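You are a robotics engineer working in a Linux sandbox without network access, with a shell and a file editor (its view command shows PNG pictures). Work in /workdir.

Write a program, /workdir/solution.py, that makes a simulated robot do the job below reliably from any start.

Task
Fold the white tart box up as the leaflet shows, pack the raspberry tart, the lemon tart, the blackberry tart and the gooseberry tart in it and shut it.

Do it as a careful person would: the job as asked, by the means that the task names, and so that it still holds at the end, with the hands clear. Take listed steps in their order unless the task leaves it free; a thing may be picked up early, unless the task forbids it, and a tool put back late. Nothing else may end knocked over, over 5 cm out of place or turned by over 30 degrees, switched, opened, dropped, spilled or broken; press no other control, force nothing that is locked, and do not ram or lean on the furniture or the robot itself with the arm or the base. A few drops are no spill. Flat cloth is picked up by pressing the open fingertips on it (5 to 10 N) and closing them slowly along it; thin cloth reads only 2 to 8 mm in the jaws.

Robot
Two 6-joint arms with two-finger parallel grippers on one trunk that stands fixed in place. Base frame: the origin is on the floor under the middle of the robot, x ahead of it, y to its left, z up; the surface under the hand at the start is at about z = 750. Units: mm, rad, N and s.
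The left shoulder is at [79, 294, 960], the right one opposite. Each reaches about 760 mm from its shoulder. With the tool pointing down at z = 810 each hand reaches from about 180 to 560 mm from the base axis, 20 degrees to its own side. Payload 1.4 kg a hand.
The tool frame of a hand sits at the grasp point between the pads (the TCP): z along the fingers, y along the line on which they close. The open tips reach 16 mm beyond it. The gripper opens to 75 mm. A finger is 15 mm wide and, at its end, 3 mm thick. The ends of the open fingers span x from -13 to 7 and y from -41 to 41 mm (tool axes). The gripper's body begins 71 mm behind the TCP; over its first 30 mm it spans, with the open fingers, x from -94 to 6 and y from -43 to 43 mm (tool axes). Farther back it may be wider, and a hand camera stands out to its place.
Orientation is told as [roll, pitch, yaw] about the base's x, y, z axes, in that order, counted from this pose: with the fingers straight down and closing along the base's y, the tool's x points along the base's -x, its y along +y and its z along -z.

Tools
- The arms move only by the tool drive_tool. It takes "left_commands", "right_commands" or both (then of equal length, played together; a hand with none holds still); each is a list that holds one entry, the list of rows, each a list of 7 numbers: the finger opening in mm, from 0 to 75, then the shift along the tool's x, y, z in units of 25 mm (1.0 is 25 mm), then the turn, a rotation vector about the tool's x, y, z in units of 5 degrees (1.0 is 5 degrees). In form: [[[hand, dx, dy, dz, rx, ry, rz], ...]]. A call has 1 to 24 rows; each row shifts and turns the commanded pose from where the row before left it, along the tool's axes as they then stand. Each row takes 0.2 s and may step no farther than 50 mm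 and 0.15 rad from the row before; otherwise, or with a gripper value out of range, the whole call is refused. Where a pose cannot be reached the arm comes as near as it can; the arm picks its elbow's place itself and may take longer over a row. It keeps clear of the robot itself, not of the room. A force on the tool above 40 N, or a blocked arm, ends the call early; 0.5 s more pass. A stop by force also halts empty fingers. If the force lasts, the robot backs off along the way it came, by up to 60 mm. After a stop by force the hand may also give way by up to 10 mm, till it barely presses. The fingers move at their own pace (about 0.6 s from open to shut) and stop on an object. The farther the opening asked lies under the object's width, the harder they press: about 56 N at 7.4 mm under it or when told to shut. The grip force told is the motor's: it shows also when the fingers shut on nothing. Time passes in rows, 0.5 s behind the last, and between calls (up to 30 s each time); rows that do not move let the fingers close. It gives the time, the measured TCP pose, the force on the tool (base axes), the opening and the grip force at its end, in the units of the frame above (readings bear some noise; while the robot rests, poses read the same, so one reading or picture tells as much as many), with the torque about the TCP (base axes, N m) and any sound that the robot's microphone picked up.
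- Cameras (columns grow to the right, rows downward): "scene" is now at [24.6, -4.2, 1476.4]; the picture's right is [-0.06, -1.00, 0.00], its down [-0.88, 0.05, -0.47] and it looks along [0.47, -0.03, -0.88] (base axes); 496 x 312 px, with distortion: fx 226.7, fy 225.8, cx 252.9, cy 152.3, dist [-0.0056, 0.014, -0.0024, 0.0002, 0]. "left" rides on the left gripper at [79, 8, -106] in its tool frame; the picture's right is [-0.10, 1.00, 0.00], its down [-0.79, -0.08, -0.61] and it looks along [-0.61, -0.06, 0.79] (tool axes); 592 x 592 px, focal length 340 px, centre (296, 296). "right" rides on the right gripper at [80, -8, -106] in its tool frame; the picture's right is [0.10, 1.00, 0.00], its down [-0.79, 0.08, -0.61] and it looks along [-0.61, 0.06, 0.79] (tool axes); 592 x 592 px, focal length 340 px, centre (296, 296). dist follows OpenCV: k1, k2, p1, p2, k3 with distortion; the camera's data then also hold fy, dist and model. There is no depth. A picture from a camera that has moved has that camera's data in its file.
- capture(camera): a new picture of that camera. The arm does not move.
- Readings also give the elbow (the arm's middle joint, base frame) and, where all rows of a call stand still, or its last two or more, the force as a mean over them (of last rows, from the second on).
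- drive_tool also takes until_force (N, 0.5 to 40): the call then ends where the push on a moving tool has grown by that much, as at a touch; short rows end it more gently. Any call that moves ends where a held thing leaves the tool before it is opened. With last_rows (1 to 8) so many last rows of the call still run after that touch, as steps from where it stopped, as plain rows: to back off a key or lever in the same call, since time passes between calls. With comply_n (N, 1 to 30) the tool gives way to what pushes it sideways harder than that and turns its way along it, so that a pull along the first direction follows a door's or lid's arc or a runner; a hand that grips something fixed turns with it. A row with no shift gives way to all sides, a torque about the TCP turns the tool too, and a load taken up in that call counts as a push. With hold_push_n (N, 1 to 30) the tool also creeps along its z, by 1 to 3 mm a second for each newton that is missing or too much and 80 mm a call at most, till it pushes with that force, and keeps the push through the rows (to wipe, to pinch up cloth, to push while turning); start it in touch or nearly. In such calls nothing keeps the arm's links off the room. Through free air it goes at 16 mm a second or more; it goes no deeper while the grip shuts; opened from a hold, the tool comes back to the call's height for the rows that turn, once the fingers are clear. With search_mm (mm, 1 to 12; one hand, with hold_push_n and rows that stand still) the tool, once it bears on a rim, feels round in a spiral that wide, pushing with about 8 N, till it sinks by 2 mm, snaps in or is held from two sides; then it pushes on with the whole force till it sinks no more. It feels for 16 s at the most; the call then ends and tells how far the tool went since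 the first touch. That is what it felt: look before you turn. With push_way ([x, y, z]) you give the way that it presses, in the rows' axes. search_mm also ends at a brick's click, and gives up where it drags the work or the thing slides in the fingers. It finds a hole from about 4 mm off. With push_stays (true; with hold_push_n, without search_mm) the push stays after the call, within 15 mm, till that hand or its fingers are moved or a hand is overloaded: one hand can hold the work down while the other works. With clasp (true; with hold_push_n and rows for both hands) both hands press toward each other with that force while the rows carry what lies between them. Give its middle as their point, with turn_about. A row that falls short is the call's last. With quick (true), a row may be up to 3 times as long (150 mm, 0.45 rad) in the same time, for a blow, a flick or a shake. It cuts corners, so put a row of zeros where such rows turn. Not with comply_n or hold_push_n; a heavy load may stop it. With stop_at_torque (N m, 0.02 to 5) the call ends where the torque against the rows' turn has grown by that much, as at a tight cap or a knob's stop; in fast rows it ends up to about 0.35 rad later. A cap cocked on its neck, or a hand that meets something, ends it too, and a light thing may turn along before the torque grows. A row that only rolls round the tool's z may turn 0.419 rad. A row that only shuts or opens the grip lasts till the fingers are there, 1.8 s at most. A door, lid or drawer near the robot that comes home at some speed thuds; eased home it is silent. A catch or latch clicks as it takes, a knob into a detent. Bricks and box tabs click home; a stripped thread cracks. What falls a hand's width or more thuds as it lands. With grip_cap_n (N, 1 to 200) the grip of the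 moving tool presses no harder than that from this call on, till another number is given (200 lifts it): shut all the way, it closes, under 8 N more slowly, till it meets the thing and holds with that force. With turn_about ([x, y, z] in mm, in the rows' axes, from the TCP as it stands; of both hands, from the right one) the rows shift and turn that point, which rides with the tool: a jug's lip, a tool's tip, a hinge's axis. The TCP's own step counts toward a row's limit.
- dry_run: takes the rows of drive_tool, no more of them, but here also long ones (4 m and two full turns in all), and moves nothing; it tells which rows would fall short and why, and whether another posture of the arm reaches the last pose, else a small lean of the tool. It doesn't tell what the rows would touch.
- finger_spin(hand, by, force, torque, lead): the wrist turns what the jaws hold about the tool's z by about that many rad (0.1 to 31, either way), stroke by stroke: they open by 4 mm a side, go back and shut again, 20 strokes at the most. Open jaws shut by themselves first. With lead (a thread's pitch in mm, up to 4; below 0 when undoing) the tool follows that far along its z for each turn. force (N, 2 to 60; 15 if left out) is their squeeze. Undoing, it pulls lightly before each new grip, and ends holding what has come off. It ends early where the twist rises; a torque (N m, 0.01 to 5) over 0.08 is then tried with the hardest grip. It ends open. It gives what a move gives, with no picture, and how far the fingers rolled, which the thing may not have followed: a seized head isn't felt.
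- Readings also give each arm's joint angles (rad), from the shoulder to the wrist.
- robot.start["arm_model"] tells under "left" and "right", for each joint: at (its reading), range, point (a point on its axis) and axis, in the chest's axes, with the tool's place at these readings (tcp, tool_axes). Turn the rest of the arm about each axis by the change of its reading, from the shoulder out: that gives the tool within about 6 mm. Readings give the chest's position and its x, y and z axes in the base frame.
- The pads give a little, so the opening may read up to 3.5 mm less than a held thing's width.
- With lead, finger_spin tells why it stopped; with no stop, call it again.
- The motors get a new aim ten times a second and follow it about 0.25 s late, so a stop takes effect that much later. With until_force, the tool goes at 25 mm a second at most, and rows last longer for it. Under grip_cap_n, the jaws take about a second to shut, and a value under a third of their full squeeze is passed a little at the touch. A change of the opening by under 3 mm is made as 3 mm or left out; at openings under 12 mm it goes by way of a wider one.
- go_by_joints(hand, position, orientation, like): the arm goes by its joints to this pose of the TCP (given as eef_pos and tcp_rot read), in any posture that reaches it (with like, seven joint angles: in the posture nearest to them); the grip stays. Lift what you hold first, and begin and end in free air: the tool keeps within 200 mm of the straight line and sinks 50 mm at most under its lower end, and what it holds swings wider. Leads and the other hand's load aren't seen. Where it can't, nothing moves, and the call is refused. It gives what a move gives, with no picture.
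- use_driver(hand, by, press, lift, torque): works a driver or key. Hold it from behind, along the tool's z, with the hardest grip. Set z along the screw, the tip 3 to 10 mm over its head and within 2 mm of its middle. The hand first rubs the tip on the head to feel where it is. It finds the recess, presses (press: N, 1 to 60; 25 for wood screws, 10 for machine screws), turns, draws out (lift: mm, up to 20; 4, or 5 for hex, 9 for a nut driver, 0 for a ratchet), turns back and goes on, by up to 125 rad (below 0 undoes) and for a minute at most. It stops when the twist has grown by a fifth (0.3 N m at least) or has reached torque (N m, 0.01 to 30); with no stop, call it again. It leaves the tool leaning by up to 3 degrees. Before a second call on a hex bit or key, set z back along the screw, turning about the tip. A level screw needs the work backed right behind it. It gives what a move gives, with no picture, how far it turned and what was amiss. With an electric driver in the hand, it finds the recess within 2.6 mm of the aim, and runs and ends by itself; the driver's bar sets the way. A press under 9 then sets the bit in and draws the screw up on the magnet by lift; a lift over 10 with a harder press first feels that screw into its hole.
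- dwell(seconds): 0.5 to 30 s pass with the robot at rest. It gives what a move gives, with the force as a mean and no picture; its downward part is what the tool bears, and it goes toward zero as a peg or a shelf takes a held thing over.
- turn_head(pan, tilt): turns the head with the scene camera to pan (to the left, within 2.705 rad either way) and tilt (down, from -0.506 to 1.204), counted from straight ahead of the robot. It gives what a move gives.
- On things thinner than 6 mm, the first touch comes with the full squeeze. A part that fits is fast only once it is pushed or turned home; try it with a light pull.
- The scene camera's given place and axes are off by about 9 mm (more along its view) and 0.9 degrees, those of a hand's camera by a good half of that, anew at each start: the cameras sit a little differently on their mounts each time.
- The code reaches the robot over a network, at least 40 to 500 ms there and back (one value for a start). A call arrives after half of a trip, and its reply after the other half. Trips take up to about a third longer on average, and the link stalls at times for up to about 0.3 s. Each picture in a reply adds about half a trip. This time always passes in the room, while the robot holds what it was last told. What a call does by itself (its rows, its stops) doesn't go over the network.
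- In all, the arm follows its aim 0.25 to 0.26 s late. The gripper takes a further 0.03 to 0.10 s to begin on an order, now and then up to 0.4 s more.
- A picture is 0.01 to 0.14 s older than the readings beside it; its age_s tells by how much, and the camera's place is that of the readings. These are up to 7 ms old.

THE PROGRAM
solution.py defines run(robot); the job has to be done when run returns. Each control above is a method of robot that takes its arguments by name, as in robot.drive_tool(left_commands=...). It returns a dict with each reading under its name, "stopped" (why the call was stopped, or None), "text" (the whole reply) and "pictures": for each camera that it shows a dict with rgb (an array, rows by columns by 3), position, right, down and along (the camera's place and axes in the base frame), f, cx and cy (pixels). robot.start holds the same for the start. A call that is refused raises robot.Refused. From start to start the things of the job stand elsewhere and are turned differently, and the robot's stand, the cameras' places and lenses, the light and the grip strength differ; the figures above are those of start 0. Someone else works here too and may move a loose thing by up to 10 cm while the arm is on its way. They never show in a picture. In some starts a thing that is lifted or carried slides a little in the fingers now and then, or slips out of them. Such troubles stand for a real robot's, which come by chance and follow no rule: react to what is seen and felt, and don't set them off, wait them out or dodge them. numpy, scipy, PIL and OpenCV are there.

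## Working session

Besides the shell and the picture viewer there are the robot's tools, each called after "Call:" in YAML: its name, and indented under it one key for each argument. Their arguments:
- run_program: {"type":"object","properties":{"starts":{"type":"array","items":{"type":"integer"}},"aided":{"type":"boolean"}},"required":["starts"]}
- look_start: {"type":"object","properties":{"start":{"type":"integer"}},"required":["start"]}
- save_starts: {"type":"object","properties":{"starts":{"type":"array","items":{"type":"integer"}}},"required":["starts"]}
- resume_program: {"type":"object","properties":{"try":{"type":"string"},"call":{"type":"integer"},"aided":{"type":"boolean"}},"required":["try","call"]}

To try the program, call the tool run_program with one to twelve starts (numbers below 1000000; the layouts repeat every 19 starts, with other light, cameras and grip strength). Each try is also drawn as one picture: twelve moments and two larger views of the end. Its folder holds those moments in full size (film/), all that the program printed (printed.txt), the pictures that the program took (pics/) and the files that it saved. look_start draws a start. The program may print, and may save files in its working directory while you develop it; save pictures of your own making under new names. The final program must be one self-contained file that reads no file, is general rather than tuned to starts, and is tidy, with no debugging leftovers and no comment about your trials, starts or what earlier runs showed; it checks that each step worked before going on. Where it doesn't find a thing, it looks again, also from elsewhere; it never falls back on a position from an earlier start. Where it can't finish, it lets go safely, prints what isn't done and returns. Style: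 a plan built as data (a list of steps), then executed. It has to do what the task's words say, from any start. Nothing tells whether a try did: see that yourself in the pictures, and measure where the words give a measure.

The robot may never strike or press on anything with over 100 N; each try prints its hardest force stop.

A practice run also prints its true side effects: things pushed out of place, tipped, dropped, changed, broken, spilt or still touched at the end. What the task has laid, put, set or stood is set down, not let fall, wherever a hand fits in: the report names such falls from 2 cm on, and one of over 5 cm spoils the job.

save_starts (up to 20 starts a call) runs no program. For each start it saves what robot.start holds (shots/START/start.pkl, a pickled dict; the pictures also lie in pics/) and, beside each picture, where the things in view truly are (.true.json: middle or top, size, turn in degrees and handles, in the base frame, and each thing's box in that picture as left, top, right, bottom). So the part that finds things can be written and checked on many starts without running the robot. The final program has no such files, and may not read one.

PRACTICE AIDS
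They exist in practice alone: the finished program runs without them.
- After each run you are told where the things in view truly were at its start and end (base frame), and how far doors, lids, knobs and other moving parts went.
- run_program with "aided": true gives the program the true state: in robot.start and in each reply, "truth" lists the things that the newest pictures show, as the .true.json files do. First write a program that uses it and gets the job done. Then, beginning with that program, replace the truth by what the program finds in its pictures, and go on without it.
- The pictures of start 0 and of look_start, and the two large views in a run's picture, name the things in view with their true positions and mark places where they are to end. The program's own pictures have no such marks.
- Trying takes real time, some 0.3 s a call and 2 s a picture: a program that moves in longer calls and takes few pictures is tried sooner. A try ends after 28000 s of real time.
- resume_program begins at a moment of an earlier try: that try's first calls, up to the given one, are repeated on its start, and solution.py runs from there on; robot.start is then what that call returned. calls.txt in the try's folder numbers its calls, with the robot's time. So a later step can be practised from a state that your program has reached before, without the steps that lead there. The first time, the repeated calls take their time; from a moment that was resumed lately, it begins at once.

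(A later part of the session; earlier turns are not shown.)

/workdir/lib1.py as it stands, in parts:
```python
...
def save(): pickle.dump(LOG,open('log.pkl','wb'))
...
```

```bash
cd /workdir; cat chk133.py; echo ------; cat chk133b.py; ls runs/138_start3013/film
```

```text
import numpy as np
from PIL import Image,ImageDraw
import glob
P={1007:'583_right',1008:'684_right',1010:None,1012:'683_right',1014:'612_right',1016:'596_right',1018:'608_right',1020:'609_right',1022:'584_right',1023:'649_right',1025:'689_right',1002:'567_right'}
import os
ps=sorted(glob.glob('runs/133_start1010/pics/*.png'))
nums=[(int(os.path.basename(p).split('_')[0]),os.path.basename(p)[:-4]) for p in ps]
# the last picture before the long gap of the lid's lowering
for a,b in zip(nums[::-1][1:],nums[::-1]):
    if b[0]-a[0]>20:
        P[1010]=a[1];break
W=400
M=Image.new('RGB',(4*W,3*W))
for i,(s,n) in enumerate(P.items()):
    im=Image.open(f'runs/133_start{s}/pics/{n}.png').convert('RGB').resize((W,W),Image.LANCZOS)
    ImageDraw.Draw(im).text((4,4),f'{s} {n}',fill=(255,0,0))
    M.paste(im,(i%4*W,i//4*W))
M.save('v/a.png')
------
import numpy as np,glob,os
from PIL import Image,ImageDraw
S=[1007,1008,1010,1012,1014,1016,1018,1020,1022,1023,1025,1002]
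W=400
M=Image.new('RGB',(4*W,3*W))
for i,s in enumerate(S):
    p=sorted(glob.glob(f'runs/133_start{s}/pics/*.png'))[-1]
    im=Image.open(p).convert('RGB').resize((W,W),Image.LANCZOS)
    ImageDraw.Draw(im).text((4,4),f'{s} {os.path.basename(p)}',fill=(255,0,0))
    M.paste(im,(i%4*W,i//4*W))
M.save('v/a.png')
ims=[Image.open(sorted(glob.glob(f'runs/133_start{s}/film/*.png'))[-1]).convert('RGB') for s in S]
print(ims[0].size)
w,h=ims[0].size
k=450/w
M=Image.new('RGB',(4*450,3*int(h*k)))
for i,(s,im) in enumerate(zip(S,ims)):
    im=im.resize((450,int(h*k)),Image.LANCZOS)
    ImageDraw.Draw(im).text((4,14),f'{s}',fill=(255,0,0))
    M.paste(im,(i%4*450,i//4*int(h*k)))
M.save('v/b.png')
00_0s.png
01_43s.png
02_89s.png
03_155s.png
04_253s.png
05_413s.png
06_589s.png
07_768s.png
08_960s.png
09_1181s.png
10_1389s.png
11_1579s.png
```

```bash
cd /workdir && cat > chk.py <<'E'
import numpy as np,glob,os,sys
from PIL import Image,ImageDraw
R=sys.argv[1]; D=sorted(glob.glob(f'runs/{R}_start*')); W=330
M=Image.new('RGB',(6*W,4*W))
for i,d in enumerate(D):
    ps=sorted(glob.glob(d+'/pics/*.png'),key=lambda p:int(os.path.basename(p).split('_')[0]))
    nums=[(int(os.path.basename(p).split('_')[0]),p) for p in ps]
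    pre=next(a[1] for a,b in zip(nums[::-1][1:],nums[::-1]) if b[0]-a[0]>20)
    for k,p in enumerate((pre,ps[-1])):
        im=Image.open(p).convert('RGB').resize((W,W),Image.LANCZOS)
        ImageDraw.Draw(im).text((4,4),f"{d.split('start')[1]} {os.path.basename(p)}",fill=(255,0,0))
        M.paste(im,((i%3*2+k)*W,i//3*W))
M.save('v/a.png')
E
python3 chk.py 138
```

```text
(no output)
```

View /workdir/v/a.png

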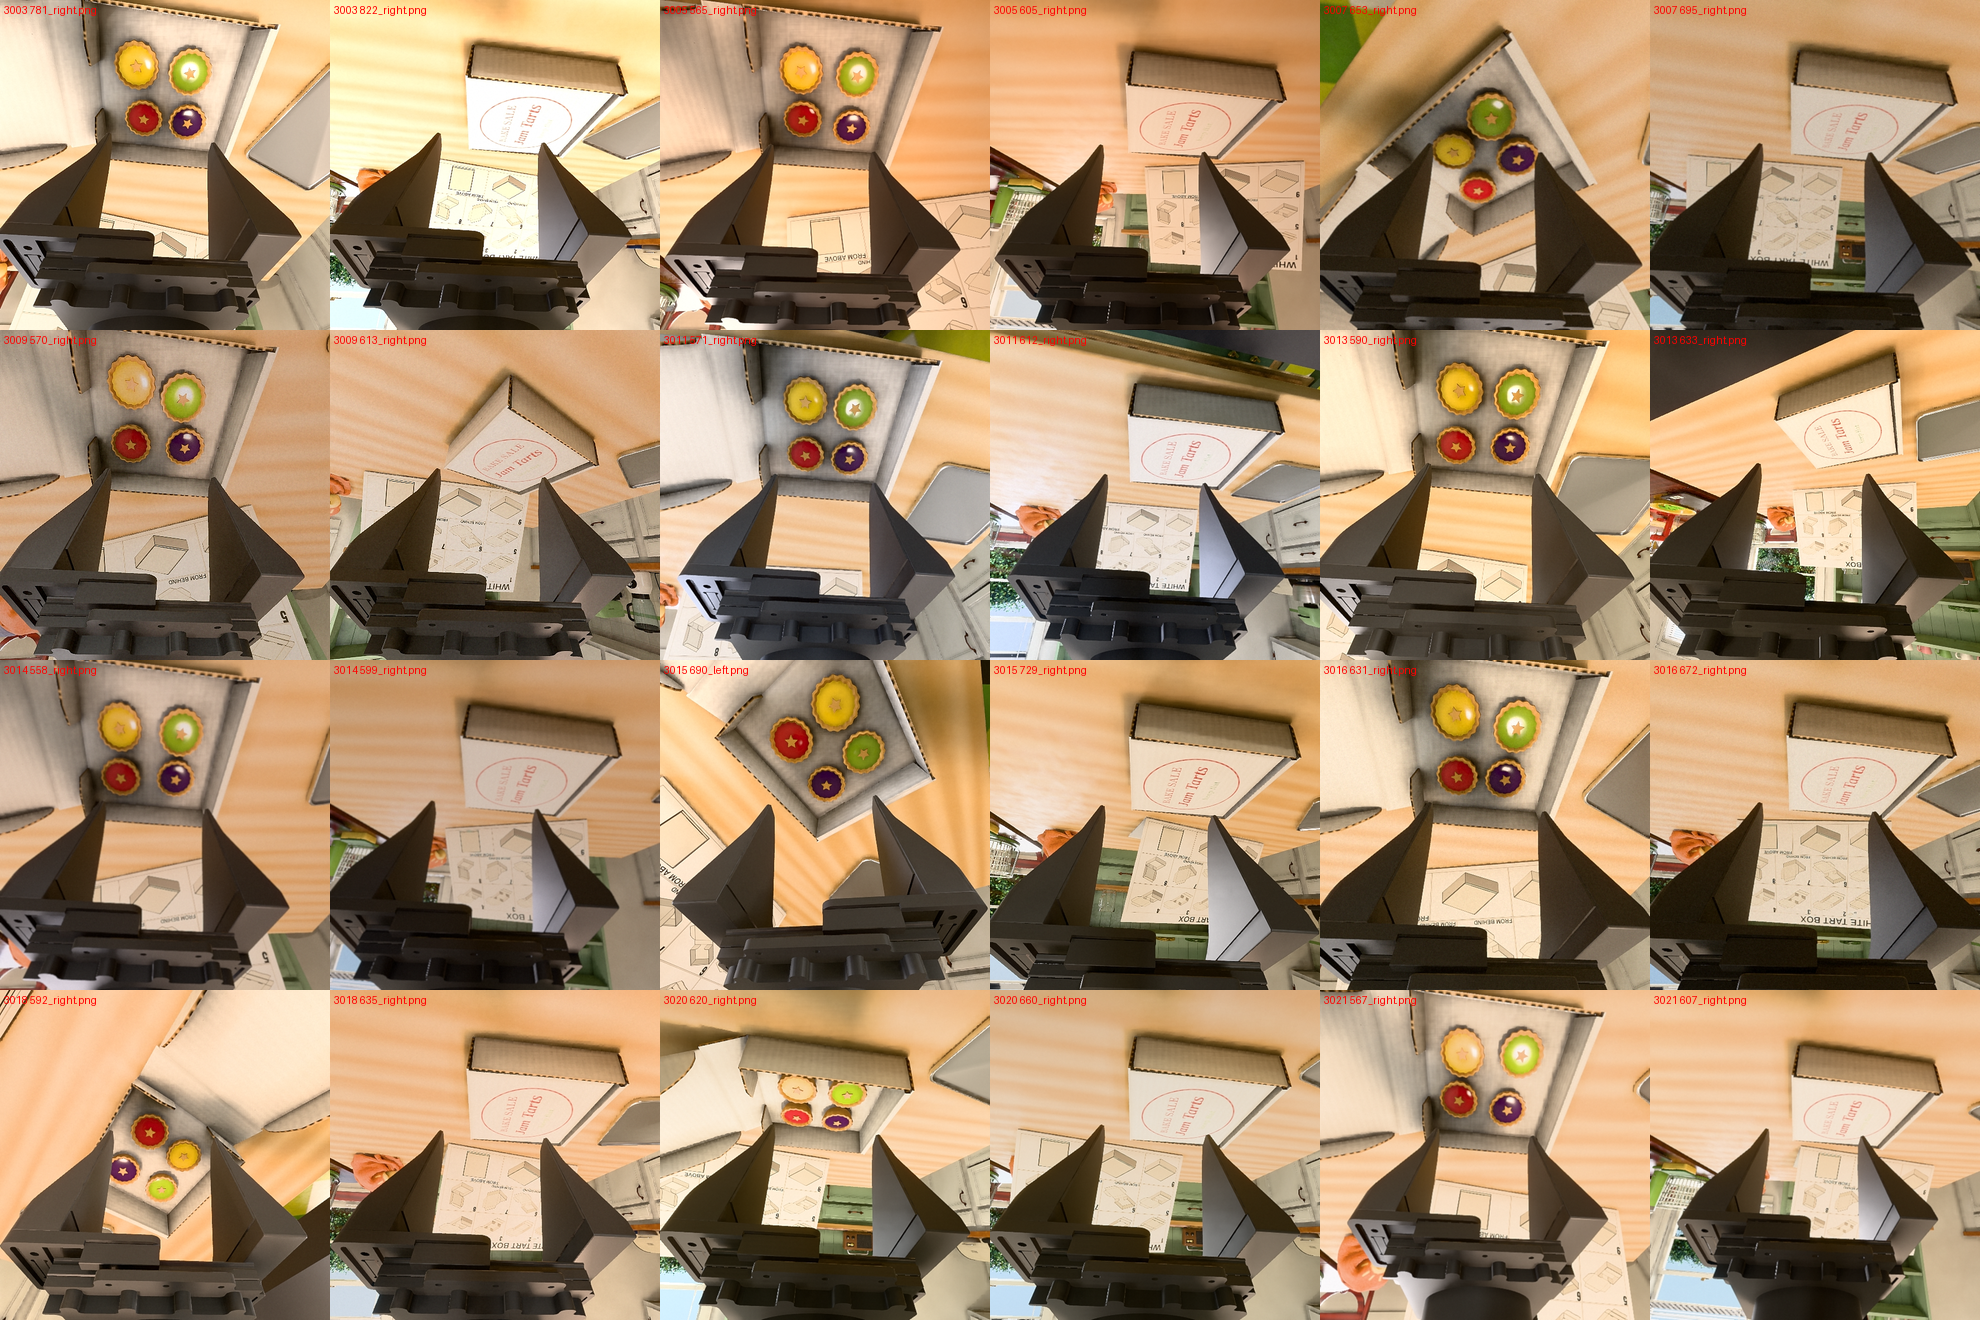

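```bash
cd /workdir && cmp solution.py final_138.py && wc -l solution.py && head -30 solution.py && grep -n "open(\|pickle\|truth\|DEV\|imwrite\|\.save(" solution.py; grep -n -i "run [0-9]\|trial\|start [0-9]\|earlier\|TODO" solution.py; grep -n "print(" solution.py; sed -n '/^PLAN = /,/^]/p' solution.py
```

```text
2631 solution.py
"""Folds the tart box as its leaflet shows, packs the four tarts in it and shuts the lid. Units: mm, N, s."""
import re
from collections import namedtuple
from contextlib import suppress
from copy import copy
from functools import cached_property
from itertools import product

import cv2
import numpy as np
from scipy.ndimage import binary_dilation, binary_opening, distance_transform_edt, label, map_coordinates
from scipy.optimize import least_squares, linear_sum_assignment
from scipy.spatial.transform import Rotation

HANDS = ("left", "right")
OTHER = {"left": "right", "right": "left"}
TABLE = 750.0
CARD = 3.0
DOWN = np.diag([-1.0, 1.0, -1.0])
TIP = np.array([1.0, 0.0, 16.0])
CAMERA = np.array([79.0, 0.0, -122.0])
EX, EY, EZ = np.eye(3)


class Trouble(Exception):
    """Something has not gone as it should."""


# ---------------------------------------------------------------- poses and kinematics

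2613:            print(f"{step.name}: {trouble}")
2626:            print("Not done:", "; ".join(rest.name for rest in PLAN[i:]))
2629:        print("The box is folded, packed and shut.")
PLAN = [
    Step("find the blank and the tarts", find_things),
    Step("learn the arms' errors", calibrate),
    Step("stand one side up", stand_sides, (1,), moved=SIDES),
    Step("stand the other side up", stand_sides, (2,), moved=SIDES),
    Step("turn the four ears in", fold_ears, (EARS,), dict.fromkeys(EARS, 60)),
    Step("raise the front wall", tip_box, ("front wall", 78, 96, 35, (390, -275, 5)), {"front wall": 24}),
    Step("bend the wall top over", bend_wall_top, (), {"wall top": 42}, ("front wall",)),
    Step("lock the inner wall", hem, moved=("front wall", "wall top", "inner wall")),
    Step("raise the back wall", raise_back_wall, (), {"back wall": 18}),
    Step("start the near wing", bend_wing, ("near wing",), {"near wing": 48}),
    *(Step(f"bend the {name}", bend_wing, (name,), {name: 72}) for name in WINGS[::-1]),
    *(Step(f"press the {name} in", press_wing, (name,), {name: 94}) for name in WINGS),
    Step("fold the flap in", fold_flap, ("flap", FLAP_FOLD, SHUTTING_PLACE), {"flap": 55}),
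    Step("set the box ready", make_ready),
    *(Step(f"pack the {name} tart", pack, (name,)) for name in FILLINGS),
    Step("see that all four are in", check_tarts),
    Step("shut the lid", shut_lid, look=see_lid),
]
```

Call:
run_program:
  starts: [3004,3006,3008,3010,3012,3017,3019,3022,3026,3033,3035,3037]

```text
start 3004: the program ran to its end; ended at 1675 s after 615 calls; force stops 1, the hardest at 40 N; side effects: none; picture: runs/139_start3004/film.png
truly, at the start (base frame, mm): white tart box middle [430.0, -143.0, 751.0], turned 162.0 degrees; raspberry tart middle [474.0, 174.0, 763.0], turned 87.0 degrees; white tart box inside top [429.0, -145.0, 753.0], turned 162.0 degrees; lemon tart middle [478.0, 260.0, 763.0], turned 87.0 degrees; blackberry tart middle [388.0, 179.0, 763.0], turned 87.0 degrees; gooseberry tart middle [392.0, 265.0, 763.0], turned 87.0 degrees; white tart box right side middle [324.0, -110.0, 751.0], turned to 0.0 degrees (shut 90.0, open 0.0); white tart box right front ear middle [359.0, 2.0, 751.0], turned to -0.0 degrees (shut 90.0, open 0.0); small baking sheet middle [433.0, 219.0, 755.0], turned 87.0 degrees; white tart box right back ear middle [289.0, -220.0, 751.0], turned to 0.0 degrees (shut 90.0, open 0.0); white tart box front wall middle [465.0, -32.0, 751.0], turned to -0.0 degrees (shut 90.0, open 0.0); white tart box wall top middle [473.0, -6.0, 751.0], turned to -0.0 degrees (shut 90.0, open 0.0); white tart box inner wall middle [481.0, 20.0, 751.0], turned to 0.0 degrees (shut 90.0, open 0.0); white tart box back wall middle [395.0, -254.0, 751.0], turned to -0.0 degrees (shut 90.0, open 0.0); white tart box left side middle [536.0, -177.0, 751.0], turned to 0.0 degrees (shut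 90.0, open 0.0); white tart box left front ear middle [571.0, -65.0, 751.0], turned to -0.0 degrees (shut 90.0, open 0.0)
truly, at the end (base frame, mm): white tart box middle [357.0, -133.0, 751.0], turned 176.0 degrees; raspberry tart middle [388.0, -175.0, 762.0], turned 89.0 degrees; white tart box inside top [357.0, -135.0, 753.0], turned 176.0 degrees; lemon tart middle [320.0, -172.0, 762.0], turned -2.0 degrees; blackberry tart middle [390.0, -96.0, 762.0], turned 73.0 degrees; gooseberry tart middle [325.0, -104.0, 762.0], turned 88.0 degrees; white tart box right back ear middle [292.0, -217.0, 775.0], turned to 89.5 degrees (shut 90.0, open 0.0); white tart box back wall middle [351.0, -225.0, 776.0], turned to 87.6 degrees (shut 90.0, open 0.0); white tart box left back ear middle [409.0, -225.0, 776.0], turned to 89.5 degrees (shut 90.0, open 0.0); white tart box right lid wing middle [278.0, -132.0, 778.0], turned to 98.0 degrees (shut 90.0, open 0.0); white tart box right side middle [271.0, -127.0, 776.0], turned to 91.0 degrees (shut 90.0, open 0.0); white tart box lid middle [357.0, -140.0, 797.0], turned to 94.6 degrees (shut 90.0, open 0.0); small baking sheet middle [433.0, 219.0, 755.0], turned 87.0 degrees; white tart box left lid wing middle [436.0, -143.0, 778.0], turned to 98.9 degrees (shut 90.0, open 0.0); white tart box left side middle [443.0, -139.0, 776.0], turned to 90.8 degrees (shut 90.0, open 0.0); white tart box right front ear middle [306.0, -41.0, 776.0], turned to 89.6 degrees (shut 90.0, open 0.0)
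truly, parts that move: white tart box right side turns from 90 (shut) to 0 (open) degrees: 0 at the start, 0 to 148.3 on the way, 91 at the end; white tart box right front ear turns from 90 (shut) to 0 (open) degrees: -0 at the start, -27.9 to 138.3 on the way, 89.6 at the end; white tart box right back ear turns from 90 (shut) to 0 (open) degrees: 0 at the start, -28.5 to 148.6 on the way, 89.5 at the end; white tart box front wall turns from 90 (shut) to 0 (open) degrees: -0 at the start, -1.5 to 90.6 on the way, 89.6 at the end; white tart box wall top turns from 90 (shut) to 0 (open) degrees: -0 at the start, -0.2 to 112.3 on the way, 80.6 at the end; white tart box inner wall turns from 90 (shut) to 0 (open) degrees: 0 at the start, 0 to 109.8 on the way, 99.1 at the end; white tart box back wall turns from 90 (shut) to 0 (open) degrees: -0 at the start, -2.1 to 90.5 on the way, 87.6 at the end; white tart box left side turns from 90 (shut) to 0 (open) degrees: 0 at the start, 0 to 150.1 on the way, 90.8 at the end
stand one side up: stopped in row 1 (right hand): the force on the tool passed its limit at 40 N (the readings are from after the stop); the commanded pose is now the measured one
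pack the lemon tart: the lemon tart is not in the jaws
The box is folded, packed and shut.

start 3006: the program ran to its end; ended at 1674 s after 587 calls; force stops 0; side effects: none; picture: runs/139_start3006/film.png
truly, at the start (base frame, mm): white tart box middle [391.0, -58.0, 751.0], turned -170.0 degrees; raspberry tart middle [521.0, 241.0, 763.0], turned 82.0 degrees; white tart box inside top [391.0, -60.0, 753.0], turned -170.0 degrees; lemon tart middle [533.0, 326.0, 763.0], turned 82.0 degrees; blackberry tart middle [436.0, 253.0, 763.0], turned 82.0 degrees; gooseberry tart middle [447.0, 338.0, 763.0], turned 82.0 degrees; white tart box right side middle [282.0, -77.0, 751.0], turned to 0.0 degrees (shut 90.0, open 0.0); white tart box right front ear middle [261.0, 38.0, 751.0], turned to -0.0 degrees (shut 90.0, open 0.0); white tart box front wall middle [371.0, 57.0, 751.0], turned to -0.0 degrees (shut 90.0, open 0.0); white tart box wall top middle [366.0, 84.0, 751.0], turned to -0.0 degrees (shut 90.0, open 0.0); white tart box inner wall middle [361.0, 111.0, 751.0], turned to 0.0 degrees (shut 90.0, open 0.0); white tart box right back ear middle [302.0, -191.0, 751.0], turned to 0.0 degrees (shut 90.0, open 0.0); small baking sheet middle [484.0, 290.0, 755.0], turned 82.0 degrees; white tart box back wall middle [411.0, -172.0, 751.0], turned to -0.0 degrees (shut 90.0, open 0.0); white tart box left side middle [500.0, -38.0, 751.0], turned to 0.0 degrees (shut 90.0, open 0.0); white tart box left front ear middle [480.0, 77.0, 751.0], turned to -0.0 degrees (shut 90.0, open 0.0)
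truly, at the end (base frame, mm): white tart box middle [407.0, -149.0, 751.0], turned 169.0 degrees; raspberry tart middle [433.0, -192.0, 762.0], turned 83.0 degrees; white tart box inside top [407.0, -151.0, 753.0], turned 169.0 degrees; lemon tart middle [373.0, -189.0, 762.0], turned 82.0 degrees; blackberry tart middle [446.0, -123.0, 762.0], turned 68.0 degrees; gooseberry tart middle [375.0, -114.0, 762.0], turned -23.0 degrees; white tart box right back ear middle [333.0, -225.0, 776.0], turned to 89.4 degrees (shut 90.0, open 0.0); white tart box back wall middle [390.0, -240.0, 776.0], turned to 87.5 degrees (shut 90.0, open 0.0); white tart box left back ear middle [449.0, -247.0, 776.0], turned to 89.4 degrees (shut 90.0, open 0.0); white tart box right lid wing middle [328.0, -138.0, 780.0], turned to 97.0 degrees (shut 90.0, open 0.0); white tart box right side middle [322.0, -133.0, 776.0], turned to 89.8 degrees (shut 90.0, open 0.0); small baking sheet middle [484.0, 290.0, 755.0], turned 82.0 degrees; white tart box lid middle [406.0, -156.0, 799.0], turned to 93.7 degrees (shut 90.0, open 0.0); white tart box left lid wing middle [484.0, -168.0, 780.0], turned to 98.9 degrees (shut 90.0, open 0.0); white tart box left side middle [492.0, -165.0, 776.0], turned to 89.9 degrees (shut 90.0, open 0.0); white tart box right front ear middle [367.0, -51.0, 776.0], turned to 89.6 degrees (shut 90.0, open 0.0)
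truly, parts that move: white tart box right side turns from 90 (shut) to 0 (open) degrees: 0 at the start, 0 to 147.3 on the way, 89.8 at the end; white tart box right front ear turns from 90 (shut) to 0 (open) degrees: -0 at the start, -26.7 to 138.7 on the way, 89.6 at the end; white tart box front wall turns from 90 (shut) to 0 (open) degrees: -0 at the start, -2.9 to 90.6 on the way, 89.5 at the end; white tart box wall top turns from 90 (shut) to 0 (open) degrees: -0 at the start, -0.2 to 112.5 on the way, 80.7 at the end; white tart box inner wall turns from 90 (shut) to 0 (open) degrees: 0 at the start, 0 to 108.6 on the way, 98.4 at the end; white tart box right back ear turns from 90 (shut) to 0 (open) degrees: 0 at the start, -27.2 to 149.3 on the way, 89.4 at the end; white tart box back wall turns from 90 (shut) to 0 (open) degrees: -0 at the start, -2.6 to 90.5 on the way, 87.5 at the end; white tart box left side turns from 90 (shut) to 0 (open) degrees: 0 at the start, 0 to 152 on the way, 89.9 at the end
The box is folded, packed and shut.

start 3008: the program ran to its end; ended at 1440 s after 558 calls; force stops 0; side effects: none; picture: runs/139_start3008/film.png
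truly, at the start (base frame, mm): white tart box middle [445.0, -288.0, 751.0], turned 155.0 degrees; raspberry tart middle [396.0, 62.0, 763.0], turned -78.0 degrees; white tart box inside top [444.0, -290.0, 753.0], turned 155.0 degrees; lemon tart middle [414.0, -23.0, 763.0], turned -78.0 degrees; blackberry tart middle [480.0, 79.0, 763.0], turned -78.0 degrees; gooseberry tart middle [498.0, -5.0, 763.0], turned -78.0 degrees; white tart box right side middle [344.0, -241.0, 751.0], turned to 0.0 degrees (shut 90.0, open 0.0); white tart box right front ear middle [394.0, -135.0, 751.0], turned to -0.0 degrees (shut 90.0, open 0.0); white tart box right back ear middle [295.0, -346.0, 751.0], turned to 0.0 degrees (shut 90.0, open 0.0); white tart box front wall middle [494.0, -183.0, 751.0], turned to -0.0 degrees (shut 90.0, open 0.0); white tart box back wall middle [396.0, -394.0, 751.0], turned to -0.0 degrees (shut 90.0, open 0.0); white tart box wall top middle [506.0, -157.0, 751.0], turned to -0.0 degrees (shut 90.0, open 0.0); white tart box inner wall middle [517.0, -133.0, 751.0], turned to 0.0 degrees (shut 90.0, open 0.0); white tart box right lid wing middle [256.0, -454.0, 751.0], turned to 0.0 degrees (shut 90.0, open 0.0); white tart box left side middle [546.0, -335.0, 751.0], turned to 0.0 degrees (shut 90.0, open 0.0); white tart box left front ear middle [595.0, -229.0, 751.0], turned to -0.0 degrees (shut 90.0, open 0.0)
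truly, at the end (base frame, mm): white tart box middle [442.0, -206.0, 751.0], turned 170.0 degrees; white tart box inside top [442.0, -208.0, 753.0], turned 170.0 degrees; gooseberry tart middle [414.0, -175.0, 762.0], turned -91.0 degrees; white tart box right back ear middle [369.0, -283.0, 775.0], turned to 89.5 degrees (shut 90.0, open 0.0); white tart box back wall middle [426.0, -297.0, 776.0], turned to 87.6 degrees (shut 90.0, open 0.0); white tart box right lid wing middle [363.0, -196.0, 778.0], turned to 97.0 degrees (shut 90.0, open 0.0); white tart box right side middle [357.0, -191.0, 776.0], turned to 91.4 degrees (shut 90.0, open 0.0); white tart box lid middle [441.0, -213.0, 798.0], turned to 94.3 degrees (shut 90.0, open 0.0); white tart box left back ear middle [485.0, -303.0, 776.0], turned to 89.5 degrees (shut 90.0, open 0.0); white tart box right front ear middle [402.0, -109.0, 775.0], turned to 89.6 degrees (shut 90.0, open 0.0); white tart box left side middle [527.0, -221.0, 776.0], turned to 90.6 degrees (shut 90.0, open 0.0); white tart box wall top middle [457.0, -119.0, 801.0], turned to 80.4 degrees (shut 90.0, open 0.0); white tart box lid flap middle [456.0, -127.0, 775.0], turned to 85.5 degrees (shut 90.0, open 0.0); white tart box inner wall middle [457.0, -122.0, 777.0], turned to 98.6 degrees (shut 90.0, open 0.0); white tart box front wall middle [458.0, -115.0, 776.0], turned to 89.5 degrees (shut 90.0, open 0.0); white tart box left front ear middle [513.0, -129.0, 776.0], turned to 89.6 degrees (shut 90.0, open 0.0)
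truly, parts that move: white tart box right side turns from 90 (shut) to 0 (open) degrees: 0 at the start, 0 to 147.9 on the way, 91.4 at the end; white tart box right front ear turns from 90 (shut) to 0 (open) degrees: -0 at the start, -27.8 to 139.4 on the way, 89.6 at the end; white tart box right back ear turns from 90 (shut) to 0 (open) degrees: 0 at the start, -27.8 to 148.1 on the way, 89.5 at the end; white tart box front wall turns from 90 (shut) to 0 (open) degrees: -0 at the start, -3.7 to 90.5 on the way, 89.5 at the end; white tart box back wall turns from 90 (shut) to 0 (open) degrees: -0 at the start, -2.1 to 90.8 on the way, 87.6 at the end; white tart box wall top turns from 90 (shut) to 0 (open) degrees: -0 at the start, -0.1 to 100.1 on the way, 80.4 at the end; white tart box inner wall turns from 90 (shut) to 0 (open) degrees: 0 at the start, 0 to 110.6 on the way, 98.6 at the end; white tart box right lid wing turns from 90 (shut) to 0 (open) degrees: 0 at the start, 0 to 165.9 on the way, 97 at the end
The box is folded, packed and shut.

start 3010: the program ran to its end; ended at 1763 s after 585 calls; force stops 0; side effects: none; picture: runs/139_start3010/film.png
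truly, at the start (base frame, mm): white tart box middle [319.0, -92.0, 751.0], turned -150.0 degrees; raspberry tart middle [418.0, 313.0, 763.0], turned -164.0 degrees; white tart box inside top [320.0, -94.0, 753.0], turned -150.0 degrees; lemon tart middle [335.0, 289.0, 763.0], turned -164.0 degrees; blackberry tart middle [442.0, 230.0, 763.0], turned -164.0 degrees; gooseberry tart middle [359.0, 206.0, 763.0], turned -164.0 degrees; white tart box front wall middle [261.0, 8.0, 751.0], turned to -0.0 degrees (shut 90.0, open 0.0); white tart box wall top middle [247.0, 33.0, 751.0], turned to -0.0 degrees (shut 90.0, open 0.0); small baking sheet middle [388.0, 260.0, 755.0], turned -164.0 degrees; white tart box inner wall middle [234.0, 56.0, 751.0], turned to 0.0 degrees (shut 90.0, open 0.0); white tart box right front ear middle [164.0, -46.0, 751.0], turned to -0.0 degrees (shut 90.0, open 0.0); white tart box left front ear middle [357.0, 65.0, 751.0], turned to -0.0 degrees (shut 90.0, open 0.0); white tart box right side middle [223.0, -148.0, 751.0], turned to 0.0 degrees (shut 90.0, open 0.0); white tart box left side middle [416.0, -37.0, 751.0], turned to 0.0 degrees (shut 90.0, open 0.0); white tart box back wall middle [377.0, -193.0, 751.0], turned to -0.0 degrees (shut 90.0, open 0.0); white tart box right back ear middle [281.0, -248.0, 751.0], turned to 0.0 degrees (shut 90.0, open 0.0)
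truly, at the end (base frame, mm): white tart box middle [427.0, -103.0, 751.0], turned 171.0 degrees; raspberry tart middle [458.0, -149.0, 762.0], turned -178.0 degrees; white tart box inside top [427.0, -105.0, 753.0], turned 171.0 degrees; lemon tart middle [391.0, -136.0, 762.0], turned -164.0 degrees; blackberry tart middle [461.0, -91.0, 762.0], turned -177.0 degrees; gooseberry tart middle [402.0, -68.0, 762.0], turned -178.0 degrees; small baking sheet middle [388.0, 260.0, 755.0], turned -164.0 degrees; white tart box right back ear middle [356.0, -181.0, 775.0], turned to 89.5 degrees (shut 90.0, open 0.0); white tart box back wall middle [413.0, -195.0, 776.0], turned to 87.5 degrees (shut 90.0, open 0.0); white tart box left back ear middle [471.0, -200.0, 775.0], turned to 89.5 degrees (shut 90.0, open 0.0); white tart box right lid wing middle [348.0, -95.0, 780.0], turned to 97.5 degrees (shut 90.0, open 0.0); white tart box right side middle [343.0, -89.0, 776.0], turned to 91.5 degrees (shut 90.0, open 0.0); white tart box lid middle [426.0, -110.0, 799.0], turned to 93.6 degrees (shut 90.0, open 0.0); white tart box left lid wing middle [505.0, -120.0, 780.0], turned to 98.6 degrees (shut 90.0, open 0.0); white tart box left side middle [512.0, -117.0, 776.0], turned to 91.0 degrees (shut 90.0, open 0.0)
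truly, parts that move: white tart box front wall turns from 90 (shut) to 0 (open) degrees: -0 at the start, -2.3 to 90.6 on the way, 89.5 at the end; white tart box wall top turns from 90 (shut) to 0 (open) degrees: -0 at the start, -0.2 to 114.5 on the way, 80 at the end; white tart box inner wall turns from 90 (shut) to 0 (open) degrees: 0 at the start, 0 to 108.6 on the way, 99.1 at the end; white tart box right front ear turns from 90 (shut) to 0 (open) degrees: -0 at the start, -27.9 to 139 on the way, 89.6 at the end; white tart box left front ear turns from 90 (shut) to 0 (open) degrees: -0 at the start, -38.4 to 140.2 on the way, 89.6 at the end; white tart box right side turns from 90 (shut) to 0 (open) degrees: 0 at the start, 0 to 148.2 on the way, 91.5 at the end; white tart box left side turns from 90 (shut) to 0 (open) degrees: 0 at the start, 0 to 150.7 on the way, 91 at the end; white tart box back wall turns from 90 (shut) to 0 (open) degrees: -0 at the start, -3.6 to 90.5 on the way, 87.5 at the end
fold the flap in: the box is not where it should be
The box is folded, packed and shut.

start 3012: the program ran to its end; ended at 1517 s after 571 calls; force stops 0; side effects: none; picture: runs/139_start3012/film.png
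truly, at the start (base frame, mm): white tart box middle [380.0, -71.0, 751.0], turned 178.0 degrees; raspberry tart middle [383.0, 230.0, 763.0], turned -15.0 degrees; white tart box inside top [380.0, -73.0, 753.0], turned 178.0 degrees; lemon tart middle [466.0, 207.0, 763.0], turned -15.0 degrees; blackberry tart middle [405.0, 313.0, 763.0], turned -15.0 degrees; gooseberry tart middle [488.0, 291.0, 763.0], turned -15.0 degrees; white tart box right side middle [269.0, -67.0, 751.0], turned to 0.0 degrees (shut 90.0, open 0.0); white tart box right front ear middle [273.0, 50.0, 751.0], turned to -0.0 degrees (shut 90.0, open 0.0); small baking sheet middle [435.0, 260.0, 755.0], turned -15.0 degrees; white tart box front wall middle [384.0, 45.0, 751.0], turned to -0.0 degrees (shut 90.0, open 0.0); white tart box wall top middle [385.0, 73.0, 751.0], turned to -0.0 degrees (shut 90.0, open 0.0); white tart box inner wall middle [386.0, 100.0, 751.0], turned to 0.0 degrees (shut 90.0, open 0.0); white tart box right back ear middle [264.0, -183.0, 751.0], turned to 0.0 degrees (shut 90.0, open 0.0); white tart box back wall middle [375.0, -187.0, 751.0], turned to -0.0 degrees (shut 90.0, open 0.0); white tart box left side middle [491.0, -76.0, 751.0], turned to 0.0 degrees (shut 90.0, open 0.0); white tart box left front ear middle [495.0, 42.0, 751.0], turned to -0.0 degrees (shut 90.0, open 0.0)
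truly, at the end (base frame, mm): white tart box middle [392.0, -119.0, 751.0], turned 179.0 degrees; raspberry tart middle [425.0, -160.0, 762.0], turned -13.0 degrees; white tart box inside top [392.0, -121.0, 753.0], turned 179.0 degrees; lemon tart middle [360.0, -150.0, 762.0], turned 16.0 degrees; blackberry tart middle [422.0, -90.0, 762.0], turned -103.0 degrees; gooseberry tart middle [358.0, -88.0, 762.0], turned -12.0 degrees; white tart box right back ear middle [331.0, -206.0, 775.0], turned to 89.5 degrees (shut 90.0, open 0.0); white tart box back wall middle [390.0, -212.0, 776.0], turned to 87.6 degrees (shut 90.0, open 0.0); small baking sheet middle [435.0, 260.0, 755.0], turned -15.0 degrees; white tart box right lid wing middle [313.0, -122.0, 779.0], turned to 98.2 degrees (shut 90.0, open 0.0); white tart box right side middle [306.0, -117.0, 776.0], turned to 91.1 degrees (shut 90.0, open 0.0); white tart box lid middle [392.0, -126.0, 798.0], turned to 94.2 degrees (shut 90.0, open 0.0); white tart box left lid wing middle [471.0, -126.0, 779.0], turned to 99.5 degrees (shut 90.0, open 0.0); white tart box left side middle [478.0, -122.0, 776.0], turned to 90.8 degrees (shut 90.0, open 0.0); white tart box wall top middle [394.0, -31.0, 801.0], turned to 79.9 degrees (shut 90.0, open 0.0); white tart box lid flap middle [394.0, -39.0, 775.0], turned to 85.5 degrees (shut 90.0, open 0.0)
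truly, parts that move: white tart box right side turns from 90 (shut) to 0 (open) degrees: 0 at the start, 0 to 148.3 on the way, 91.1 at the end; white tart box right front ear turns from 90 (shut) to 0 (open) degrees: -0 at the start, -28.2 to 139.6 on the way, 89.6 at the end; white tart box front wall turns from 90 (shut) to 0 (open) degrees: -0 at the start, -2.3 to 90.5 on the way, 89.5 at the end; white tart box wall top turns from 90 (shut) to 0 (open) degrees: -0 at the start, -0.3 to 103.2 on the way, 79.9 at the end; white tart box inner wall turns from 90 (shut) to 0 (open) degrees: 0 at the start, 0 to 110.1 on the way, 99.1 at the end; white tart box right back ear turns from 90 (shut) to 0 (open) degrees: 0 at the start, -28.8 to 147.5 on the way, 89.5 at the end; white tart box back wall turns from 90 (shut) to 0 (open) degrees: -0 at the start, -2 to 90.5 on the way, 87.6 at the end; white tart box left side turns from 90 (shut) to 0 (open) degrees: 0 at the start, 0 to 151 on the way, 90.8 at the end
The box is folded, packed and shut.

start 3017: the program ran to its end; ended at 1382 s after 516 calls; force stops 0; side effects: none; picture: runs/139_start3017/film.png
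truly, at the start (base frame, mm): white tart box middle [446.0, -288.0, 751.0], turned -176.0 degrees; raspberry tart middle [290.0, 58.0, 763.0], turned -29.0 degrees; white tart box inside top [446.0, -290.0, 753.0], turned -176.0 degrees; lemon tart middle [365.0, 16.0, 763.0], turned -29.0 degrees; blackberry tart middle [331.0, 133.0, 763.0], turned -29.0 degrees; gooseberry tart middle [406.0, 92.0, 763.0], turned -29.0 degrees; white tart box right front ear middle [326.0, -180.0, 751.0], turned to -0.0 degrees (shut 90.0, open 0.0); white tart box right side middle [335.0, -297.0, 751.0], turned to 0.0 degrees (shut 90.0, open 0.0); white tart box front wall middle [437.0, -173.0, 751.0], turned to -0.0 degrees (shut 90.0, open 0.0); white tart box wall top middle [435.0, -145.0, 751.0], turned to -0.0 degrees (shut 90.0, open 0.0); white tart box inner wall middle [433.0, -117.0, 751.0], turned to 0.0 degrees (shut 90.0, open 0.0); white tart box right back ear middle [344.0, -412.0, 751.0], turned to 0.0 degrees (shut 90.0, open 0.0); white tart box left front ear middle [548.0, -163.0, 751.0], turned to -0.0 degrees (shut 90.0, open 0.0); white tart box back wall middle [455.0, -404.0, 751.0], turned to -0.0 degrees (shut 90.0, open 0.0); white tart box left side middle [557.0, -280.0, 751.0], turned to 0.0 degrees (shut 90.0, open 0.0); small baking sheet middle [348.0, 75.0, 755.0], turned -29.0 degrees
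truly, at the end (base frame, mm): white tart box middle [468.0, -171.0, 751.0], turned 160.0 degrees; white tart box right back ear middle [383.0, -233.0, 775.0], turned to 89.5 degrees (shut 90.0, open 0.0); white tart box back wall middle [436.0, -258.0, 776.0], turned to 87.6 degrees (shut 90.0, open 0.0); white tart box left back ear middle [492.0, -274.0, 775.0], turned to 89.5 degrees (shut 90.0, open 0.0); white tart box right lid wing middle [391.0, -147.0, 778.0], turned to 96.7 degrees (shut 90.0, open 0.0); white tart box right side middle [387.0, -141.0, 776.0], turned to 91.5 degrees (shut 90.0, open 0.0); white tart box lid middle [465.0, -177.0, 797.0], turned to 94.6 degrees (shut 90.0, open 0.0); white tart box left lid wing middle [540.0, -202.0, 778.0], turned to 98.7 degrees (shut 90.0, open 0.0); small baking sheet middle [348.0, 75.0, 755.0], turned -29.0 degrees; white tart box left side middle [548.0, -200.0, 776.0], turned to 91.1 degrees (shut 90.0, open 0.0); white tart box right front ear middle [445.0, -68.0, 775.0], turned to 89.6 degrees (shut 90.0, open 0.0); white tart box wall top middle [498.0, -87.0, 801.0], turned to 80.0 degrees (shut 90.0, open 0.0); white tart box lid flap middle [495.0, -95.0, 774.0], turned to 85.2 degrees (shut 90.0, open 0.0); white tart box inner wall middle [497.0, -91.0, 778.0], turned to 99.1 degrees (shut 90.0, open 0.0); white tart box front wall middle [499.0, -84.0, 776.0], turned to 89.5 degrees (shut 90.0, open 0.0)
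truly, parts that move: white tart box right front ear turns from 90 (shut) to 0 (open) degrees: -0 at the start, -27.8 to 139.6 on the way, 89.6 at the end; white tart box right side turns from 90 (shut) to 0 (open) degrees: 0 at the start, 0 to 148.2 on the way, 91.5 at the end; white tart box front wall turns from 90 (shut) to 0 (open) degrees: -0 at the start, -1.5 to 90.5 on the way, 89.5 at the end; white tart box wall top turns from 90 (shut) to 0 (open) degrees: -0 at the start, -0.2 to 104.8 on the way, 80 at the end; white tart box inner wall turns from 90 (shut) to 0 (open) degrees: 0 at the start, 0 to 110.3 on the way, 99.1 at the end; white tart box right back ear turns from 90 (shut) to 0 (open) degrees: 0 at the start, -28 to 148.5 on the way, 89.5 at the end; white tart box left front ear turns from 90 (shut) to 0 (open) degrees: -0 at the start, -40.9 to 138.9 on the way, 89.6 at the end; white tart box back wall turns from 90 (shut) to 0 (open) degrees: -0 at the start, -2.1 to 90.5 on the way, 87.6 at the end
The box is folded, packed and shut.

start 3019: the program ran to its end; ended at 1670 s after 650 calls; force stops 0; side effects: none; picture: runs/139_start3019/film.png
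truly, at the start (base frame, mm): white tart box middle [457.0, -79.0, 751.0], turned -172.0 degrees; raspberry tart middle [543.0, 308.0, 763.0], turned -175.0 degrees; white tart box inside top [457.0, -81.0, 753.0], turned -172.0 degrees; lemon tart middle [458.0, 300.0, 763.0], turned -175.0 degrees; blackberry tart middle [551.0, 222.0, 763.0], turned -175.0 degrees; gooseberry tart middle [465.0, 215.0, 763.0], turned -175.0 degrees; white tart box right side middle [347.0, -95.0, 751.0], turned to 0.0 degrees (shut 90.0, open 0.0); white tart box right front ear middle [330.0, 21.0, 751.0], turned to -0.0 degrees (shut 90.0, open 0.0); white tart box right back ear middle [364.0, -210.0, 751.0], turned to 0.0 degrees (shut 90.0, open 0.0); white tart box front wall middle [440.0, 36.0, 751.0], turned to -0.0 degrees (shut 90.0, open 0.0); white tart box wall top middle [436.0, 64.0, 751.0], turned to -0.0 degrees (shut 90.0, open 0.0); white tart box back wall middle [474.0, -194.0, 751.0], turned to -0.0 degrees (shut 90.0, open 0.0); white tart box inner wall middle [432.0, 91.0, 751.0], turned to 0.0 degrees (shut 90.0, open 0.0); white tart box left side middle [567.0, -63.0, 751.0], turned to 0.0 degrees (shut 90.0, open 0.0); white tart box right lid wing middle [391.0, -322.0, 751.0], turned to 0.0 degrees (shut 90.0, open 0.0); white tart box left front ear middle [550.0, 53.0, 751.0], turned to -0.0 degrees (shut 90.0, open 0.0)
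truly, at the end (base frame, mm): white tart box middle [390.0, -126.0, 751.0], turned -179.0 degrees; raspberry tart middle [424.0, -166.0, 762.0], turned -171.0 degrees; white tart box inside top [390.0, -128.0, 753.0], turned -179.0 degrees; lemon tart middle [357.0, -158.0, 762.0], turned 171.0 degrees; blackberry tart middle [419.0, -96.0, 762.0], turned 172.0 degrees; gooseberry tart middle [356.0, -93.0, 762.0], turned 173.0 degrees; white tart box right back ear middle [332.0, -215.0, 776.0], turned to 89.4 degrees (shut 90.0, open 0.0); white tart box back wall middle [391.0, -219.0, 776.0], turned to 87.6 degrees (shut 90.0, open 0.0); white tart box right lid wing middle [311.0, -132.0, 779.0], turned to 97.8 degrees (shut 90.0, open 0.0); white tart box right side middle [304.0, -127.0, 776.0], turned to 90.1 degrees (shut 90.0, open 0.0); white tart box left back ear middle [450.0, -214.0, 776.0], turned to 89.5 degrees (shut 90.0, open 0.0); small baking sheet middle [504.0, 261.0, 755.0], turned -175.0 degrees; white tart box lid middle [390.0, -133.0, 798.0], turned to 94.3 degrees (shut 90.0, open 0.0); white tart box left lid wing middle [469.0, -130.0, 779.0], turned to 98.9 degrees (shut 90.0, open 0.0); white tart box left side middle [476.0, -125.0, 776.0], turned to 90.9 degrees (shut 90.0, open 0.0); white tart box right front ear middle [332.0, -39.0, 776.0], turned to 89.6 degrees (shut 90.0, open 0.0)
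truly, parts that move: white tart box right side turns from 90 (shut) to 0 (open) degrees: 0 at the start, 0 to 147.3 on the way, 90.1 at the end; white tart box right front ear turns from 90 (shut) to 0 (open) degrees: -0 at the start, -26.8 to 139 on the way, 89.6 at the end; white tart box right back ear turns from 90 (shut) to 0 (open) degrees: 0 at the start, -27.2 to 148.2 on the way, 89.4 at the end; white tart box front wall turns from 90 (shut) to 0 (open) degrees: -0 at the start, -2.5 to 90.5 on the way, 89.5 at the end; white tart box wall top turns from 90 (shut) to 0 (open) degrees: -0 at the start, -0.2 to 103.3 on the way, 79.7 at the end; white tart box back wall turns from 90 (shut) to 0 (open) degrees: -0 at the start, -2.8 to 90.5 on the way, 87.6 at the end; white tart box inner wall turns from 90 (shut) to 0 (open) degrees: 0 at the start, 0 to 110.4 on the way, 99.4 at the end; white tart box left side turns from 90 (shut) to 0 (open) degrees: 0 at the start, 0 to 150.8 on the way, 90.9 at the end
The box is folded, packed and shut.

start 3022: the program ran to its end; ended at 1609 s after 580 calls; force stops 1, the hardest at 40 N; side effects: none; picture: runs/139_start3022/film.png
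truly, at the start (base frame, mm): white tart box middle [386.0, -235.0, 751.0], turned -152.0 degrees; raspberry tart middle [450.0, 44.0, 763.0], turned 65.0 degrees; white tart box inside top [387.0, -237.0, 753.0], turned -152.0 degrees; lemon tart middle [486.0, 122.0, 763.0], turned 65.0 degrees; blackberry tart middle [372.0, 80.0, 763.0], turned 65.0 degrees; gooseberry tart middle [408.0, 158.0, 763.0], turned 65.0 degrees; white tart box right front ear middle [233.0, -184.0, 751.0], turned to -0.0 degrees (shut 90.0, open 0.0); white tart box front wall middle [331.0, -133.0, 751.0], turned to -0.0 degrees (shut 90.0, open 0.0); white tart box wall top middle [318.0, -108.0, 751.0], turned to -0.0 degrees (shut 90.0, open 0.0); white tart box inner wall middle [305.0, -84.0, 751.0], turned to 0.0 degrees (shut 90.0, open 0.0); white tart box right side middle [288.0, -288.0, 751.0], turned to 0.0 degrees (shut 90.0, open 0.0); white tart box left front ear middle [429.0, -79.0, 751.0], turned to -0.0 degrees (shut 90.0, open 0.0); white tart box left side middle [484.0, -183.0, 751.0], turned to 0.0 degrees (shut 90.0, open 0.0); white tart box right back ear middle [343.0, -390.0, 751.0], turned to 0.0 degrees (shut 90.0, open 0.0); white tart box back wall middle [441.0, -338.0, 751.0], turned to -0.0 degrees (shut 90.0, open 0.0); white tart box left back ear middle [539.0, -285.0, 751.0], turned to 0.0 degrees (shut 90.0, open 0.0)
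truly, at the end (base frame, mm): white tart box middle [385.0, -173.0, 751.0], turned 178.0 degrees; raspberry tart middle [421.0, -206.0, 762.0], turned 80.0 degrees; white tart box inside top [385.0, -174.0, 753.0], turned 178.0 degrees; lemon tart middle [354.0, -218.0, 762.0], turned 96.0 degrees; blackberry tart middle [413.0, -131.0, 762.0], turned 80.0 degrees; gooseberry tart middle [354.0, -139.0, 762.0], turned -25.0 degrees; white tart box right back ear middle [322.0, -259.0, 776.0], turned to 89.4 degrees (shut 90.0, open 0.0); white tart box back wall middle [381.0, -265.0, 776.0], turned to 87.6 degrees (shut 90.0, open 0.0); white tart box right lid wing middle [306.0, -174.0, 779.0], turned to 98.0 degrees (shut 90.0, open 0.0); white tart box right side middle [299.0, -169.0, 776.0], turned to 89.5 degrees (shut 90.0, open 0.0); white tart box left back ear middle [440.0, -264.0, 775.0], turned to 89.5 degrees (shut 90.0, open 0.0); white tart box lid middle [385.0, -180.0, 798.0], turned to 94.1 degrees (shut 90.0, open 0.0); white tart box left lid wing middle [464.0, -181.0, 779.0], turned to 98.2 degrees (shut 90.0, open 0.0); white tart box right front ear middle [332.0, -82.0, 776.0], turned to 89.6 degrees (shut 90.0, open 0.0); white tart box left side middle [471.0, -176.0, 776.0], turned to 91.1 degrees (shut 90.0, open 0.0); white tart box wall top middle [389.0, -84.0, 801.0], turned to 82.0 degrees (shut 90.0, open 0.0)
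truly, parts that move: white tart box right front ear turns from 90 (shut) to 0 (open) degrees: -0 at the start, -31.5 to 138.7 on the way, 89.6 at the end; white tart box front wall turns from 90 (shut) to 0 (open) degrees: -0 at the start, -1.5 to 90.7 on the way, 89.5 at the end; white tart box wall top turns from 90 (shut) to 0 (open) degrees: -0 at the start, -0.1 to 117.2 on the way, 82 at the end; white tart box inner wall turns from 90 (shut) to 0 (open) degrees: 0 at the start, 0 to 110.4 on the way, 97.1 at the end; white tart box right side turns from 90 (shut) to 0 (open) degrees: 0 at the start, 0 to 149 on the way, 89.5 at the end; white tart box left front ear turns from 90 (shut) to 0 (open) degrees: -0 at the start, -33 to 129 on the way, 89.6 at the end; white tart box left side turns from 90 (shut) to 0 (open) degrees: 0 at the start, 0 to 149.4 on the way, 91.1 at the end; white tart box right back ear turns from 90 (shut) to 0 (open) degrees: 0 at the start, -32.1 to 150 on the way, 89.4 at the end
stand one side up: stopped in row 24 (right hand): the force on the tool passed its limit at 40 N (the readings are from after the stop); the commanded pose is now the measured one
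The box is folded, packed and shut.

start 3026: the program ran to its end; ended at 1708 s after 570 calls; force stops 0; side effects: none; picture: runs/139_start3026/film.png
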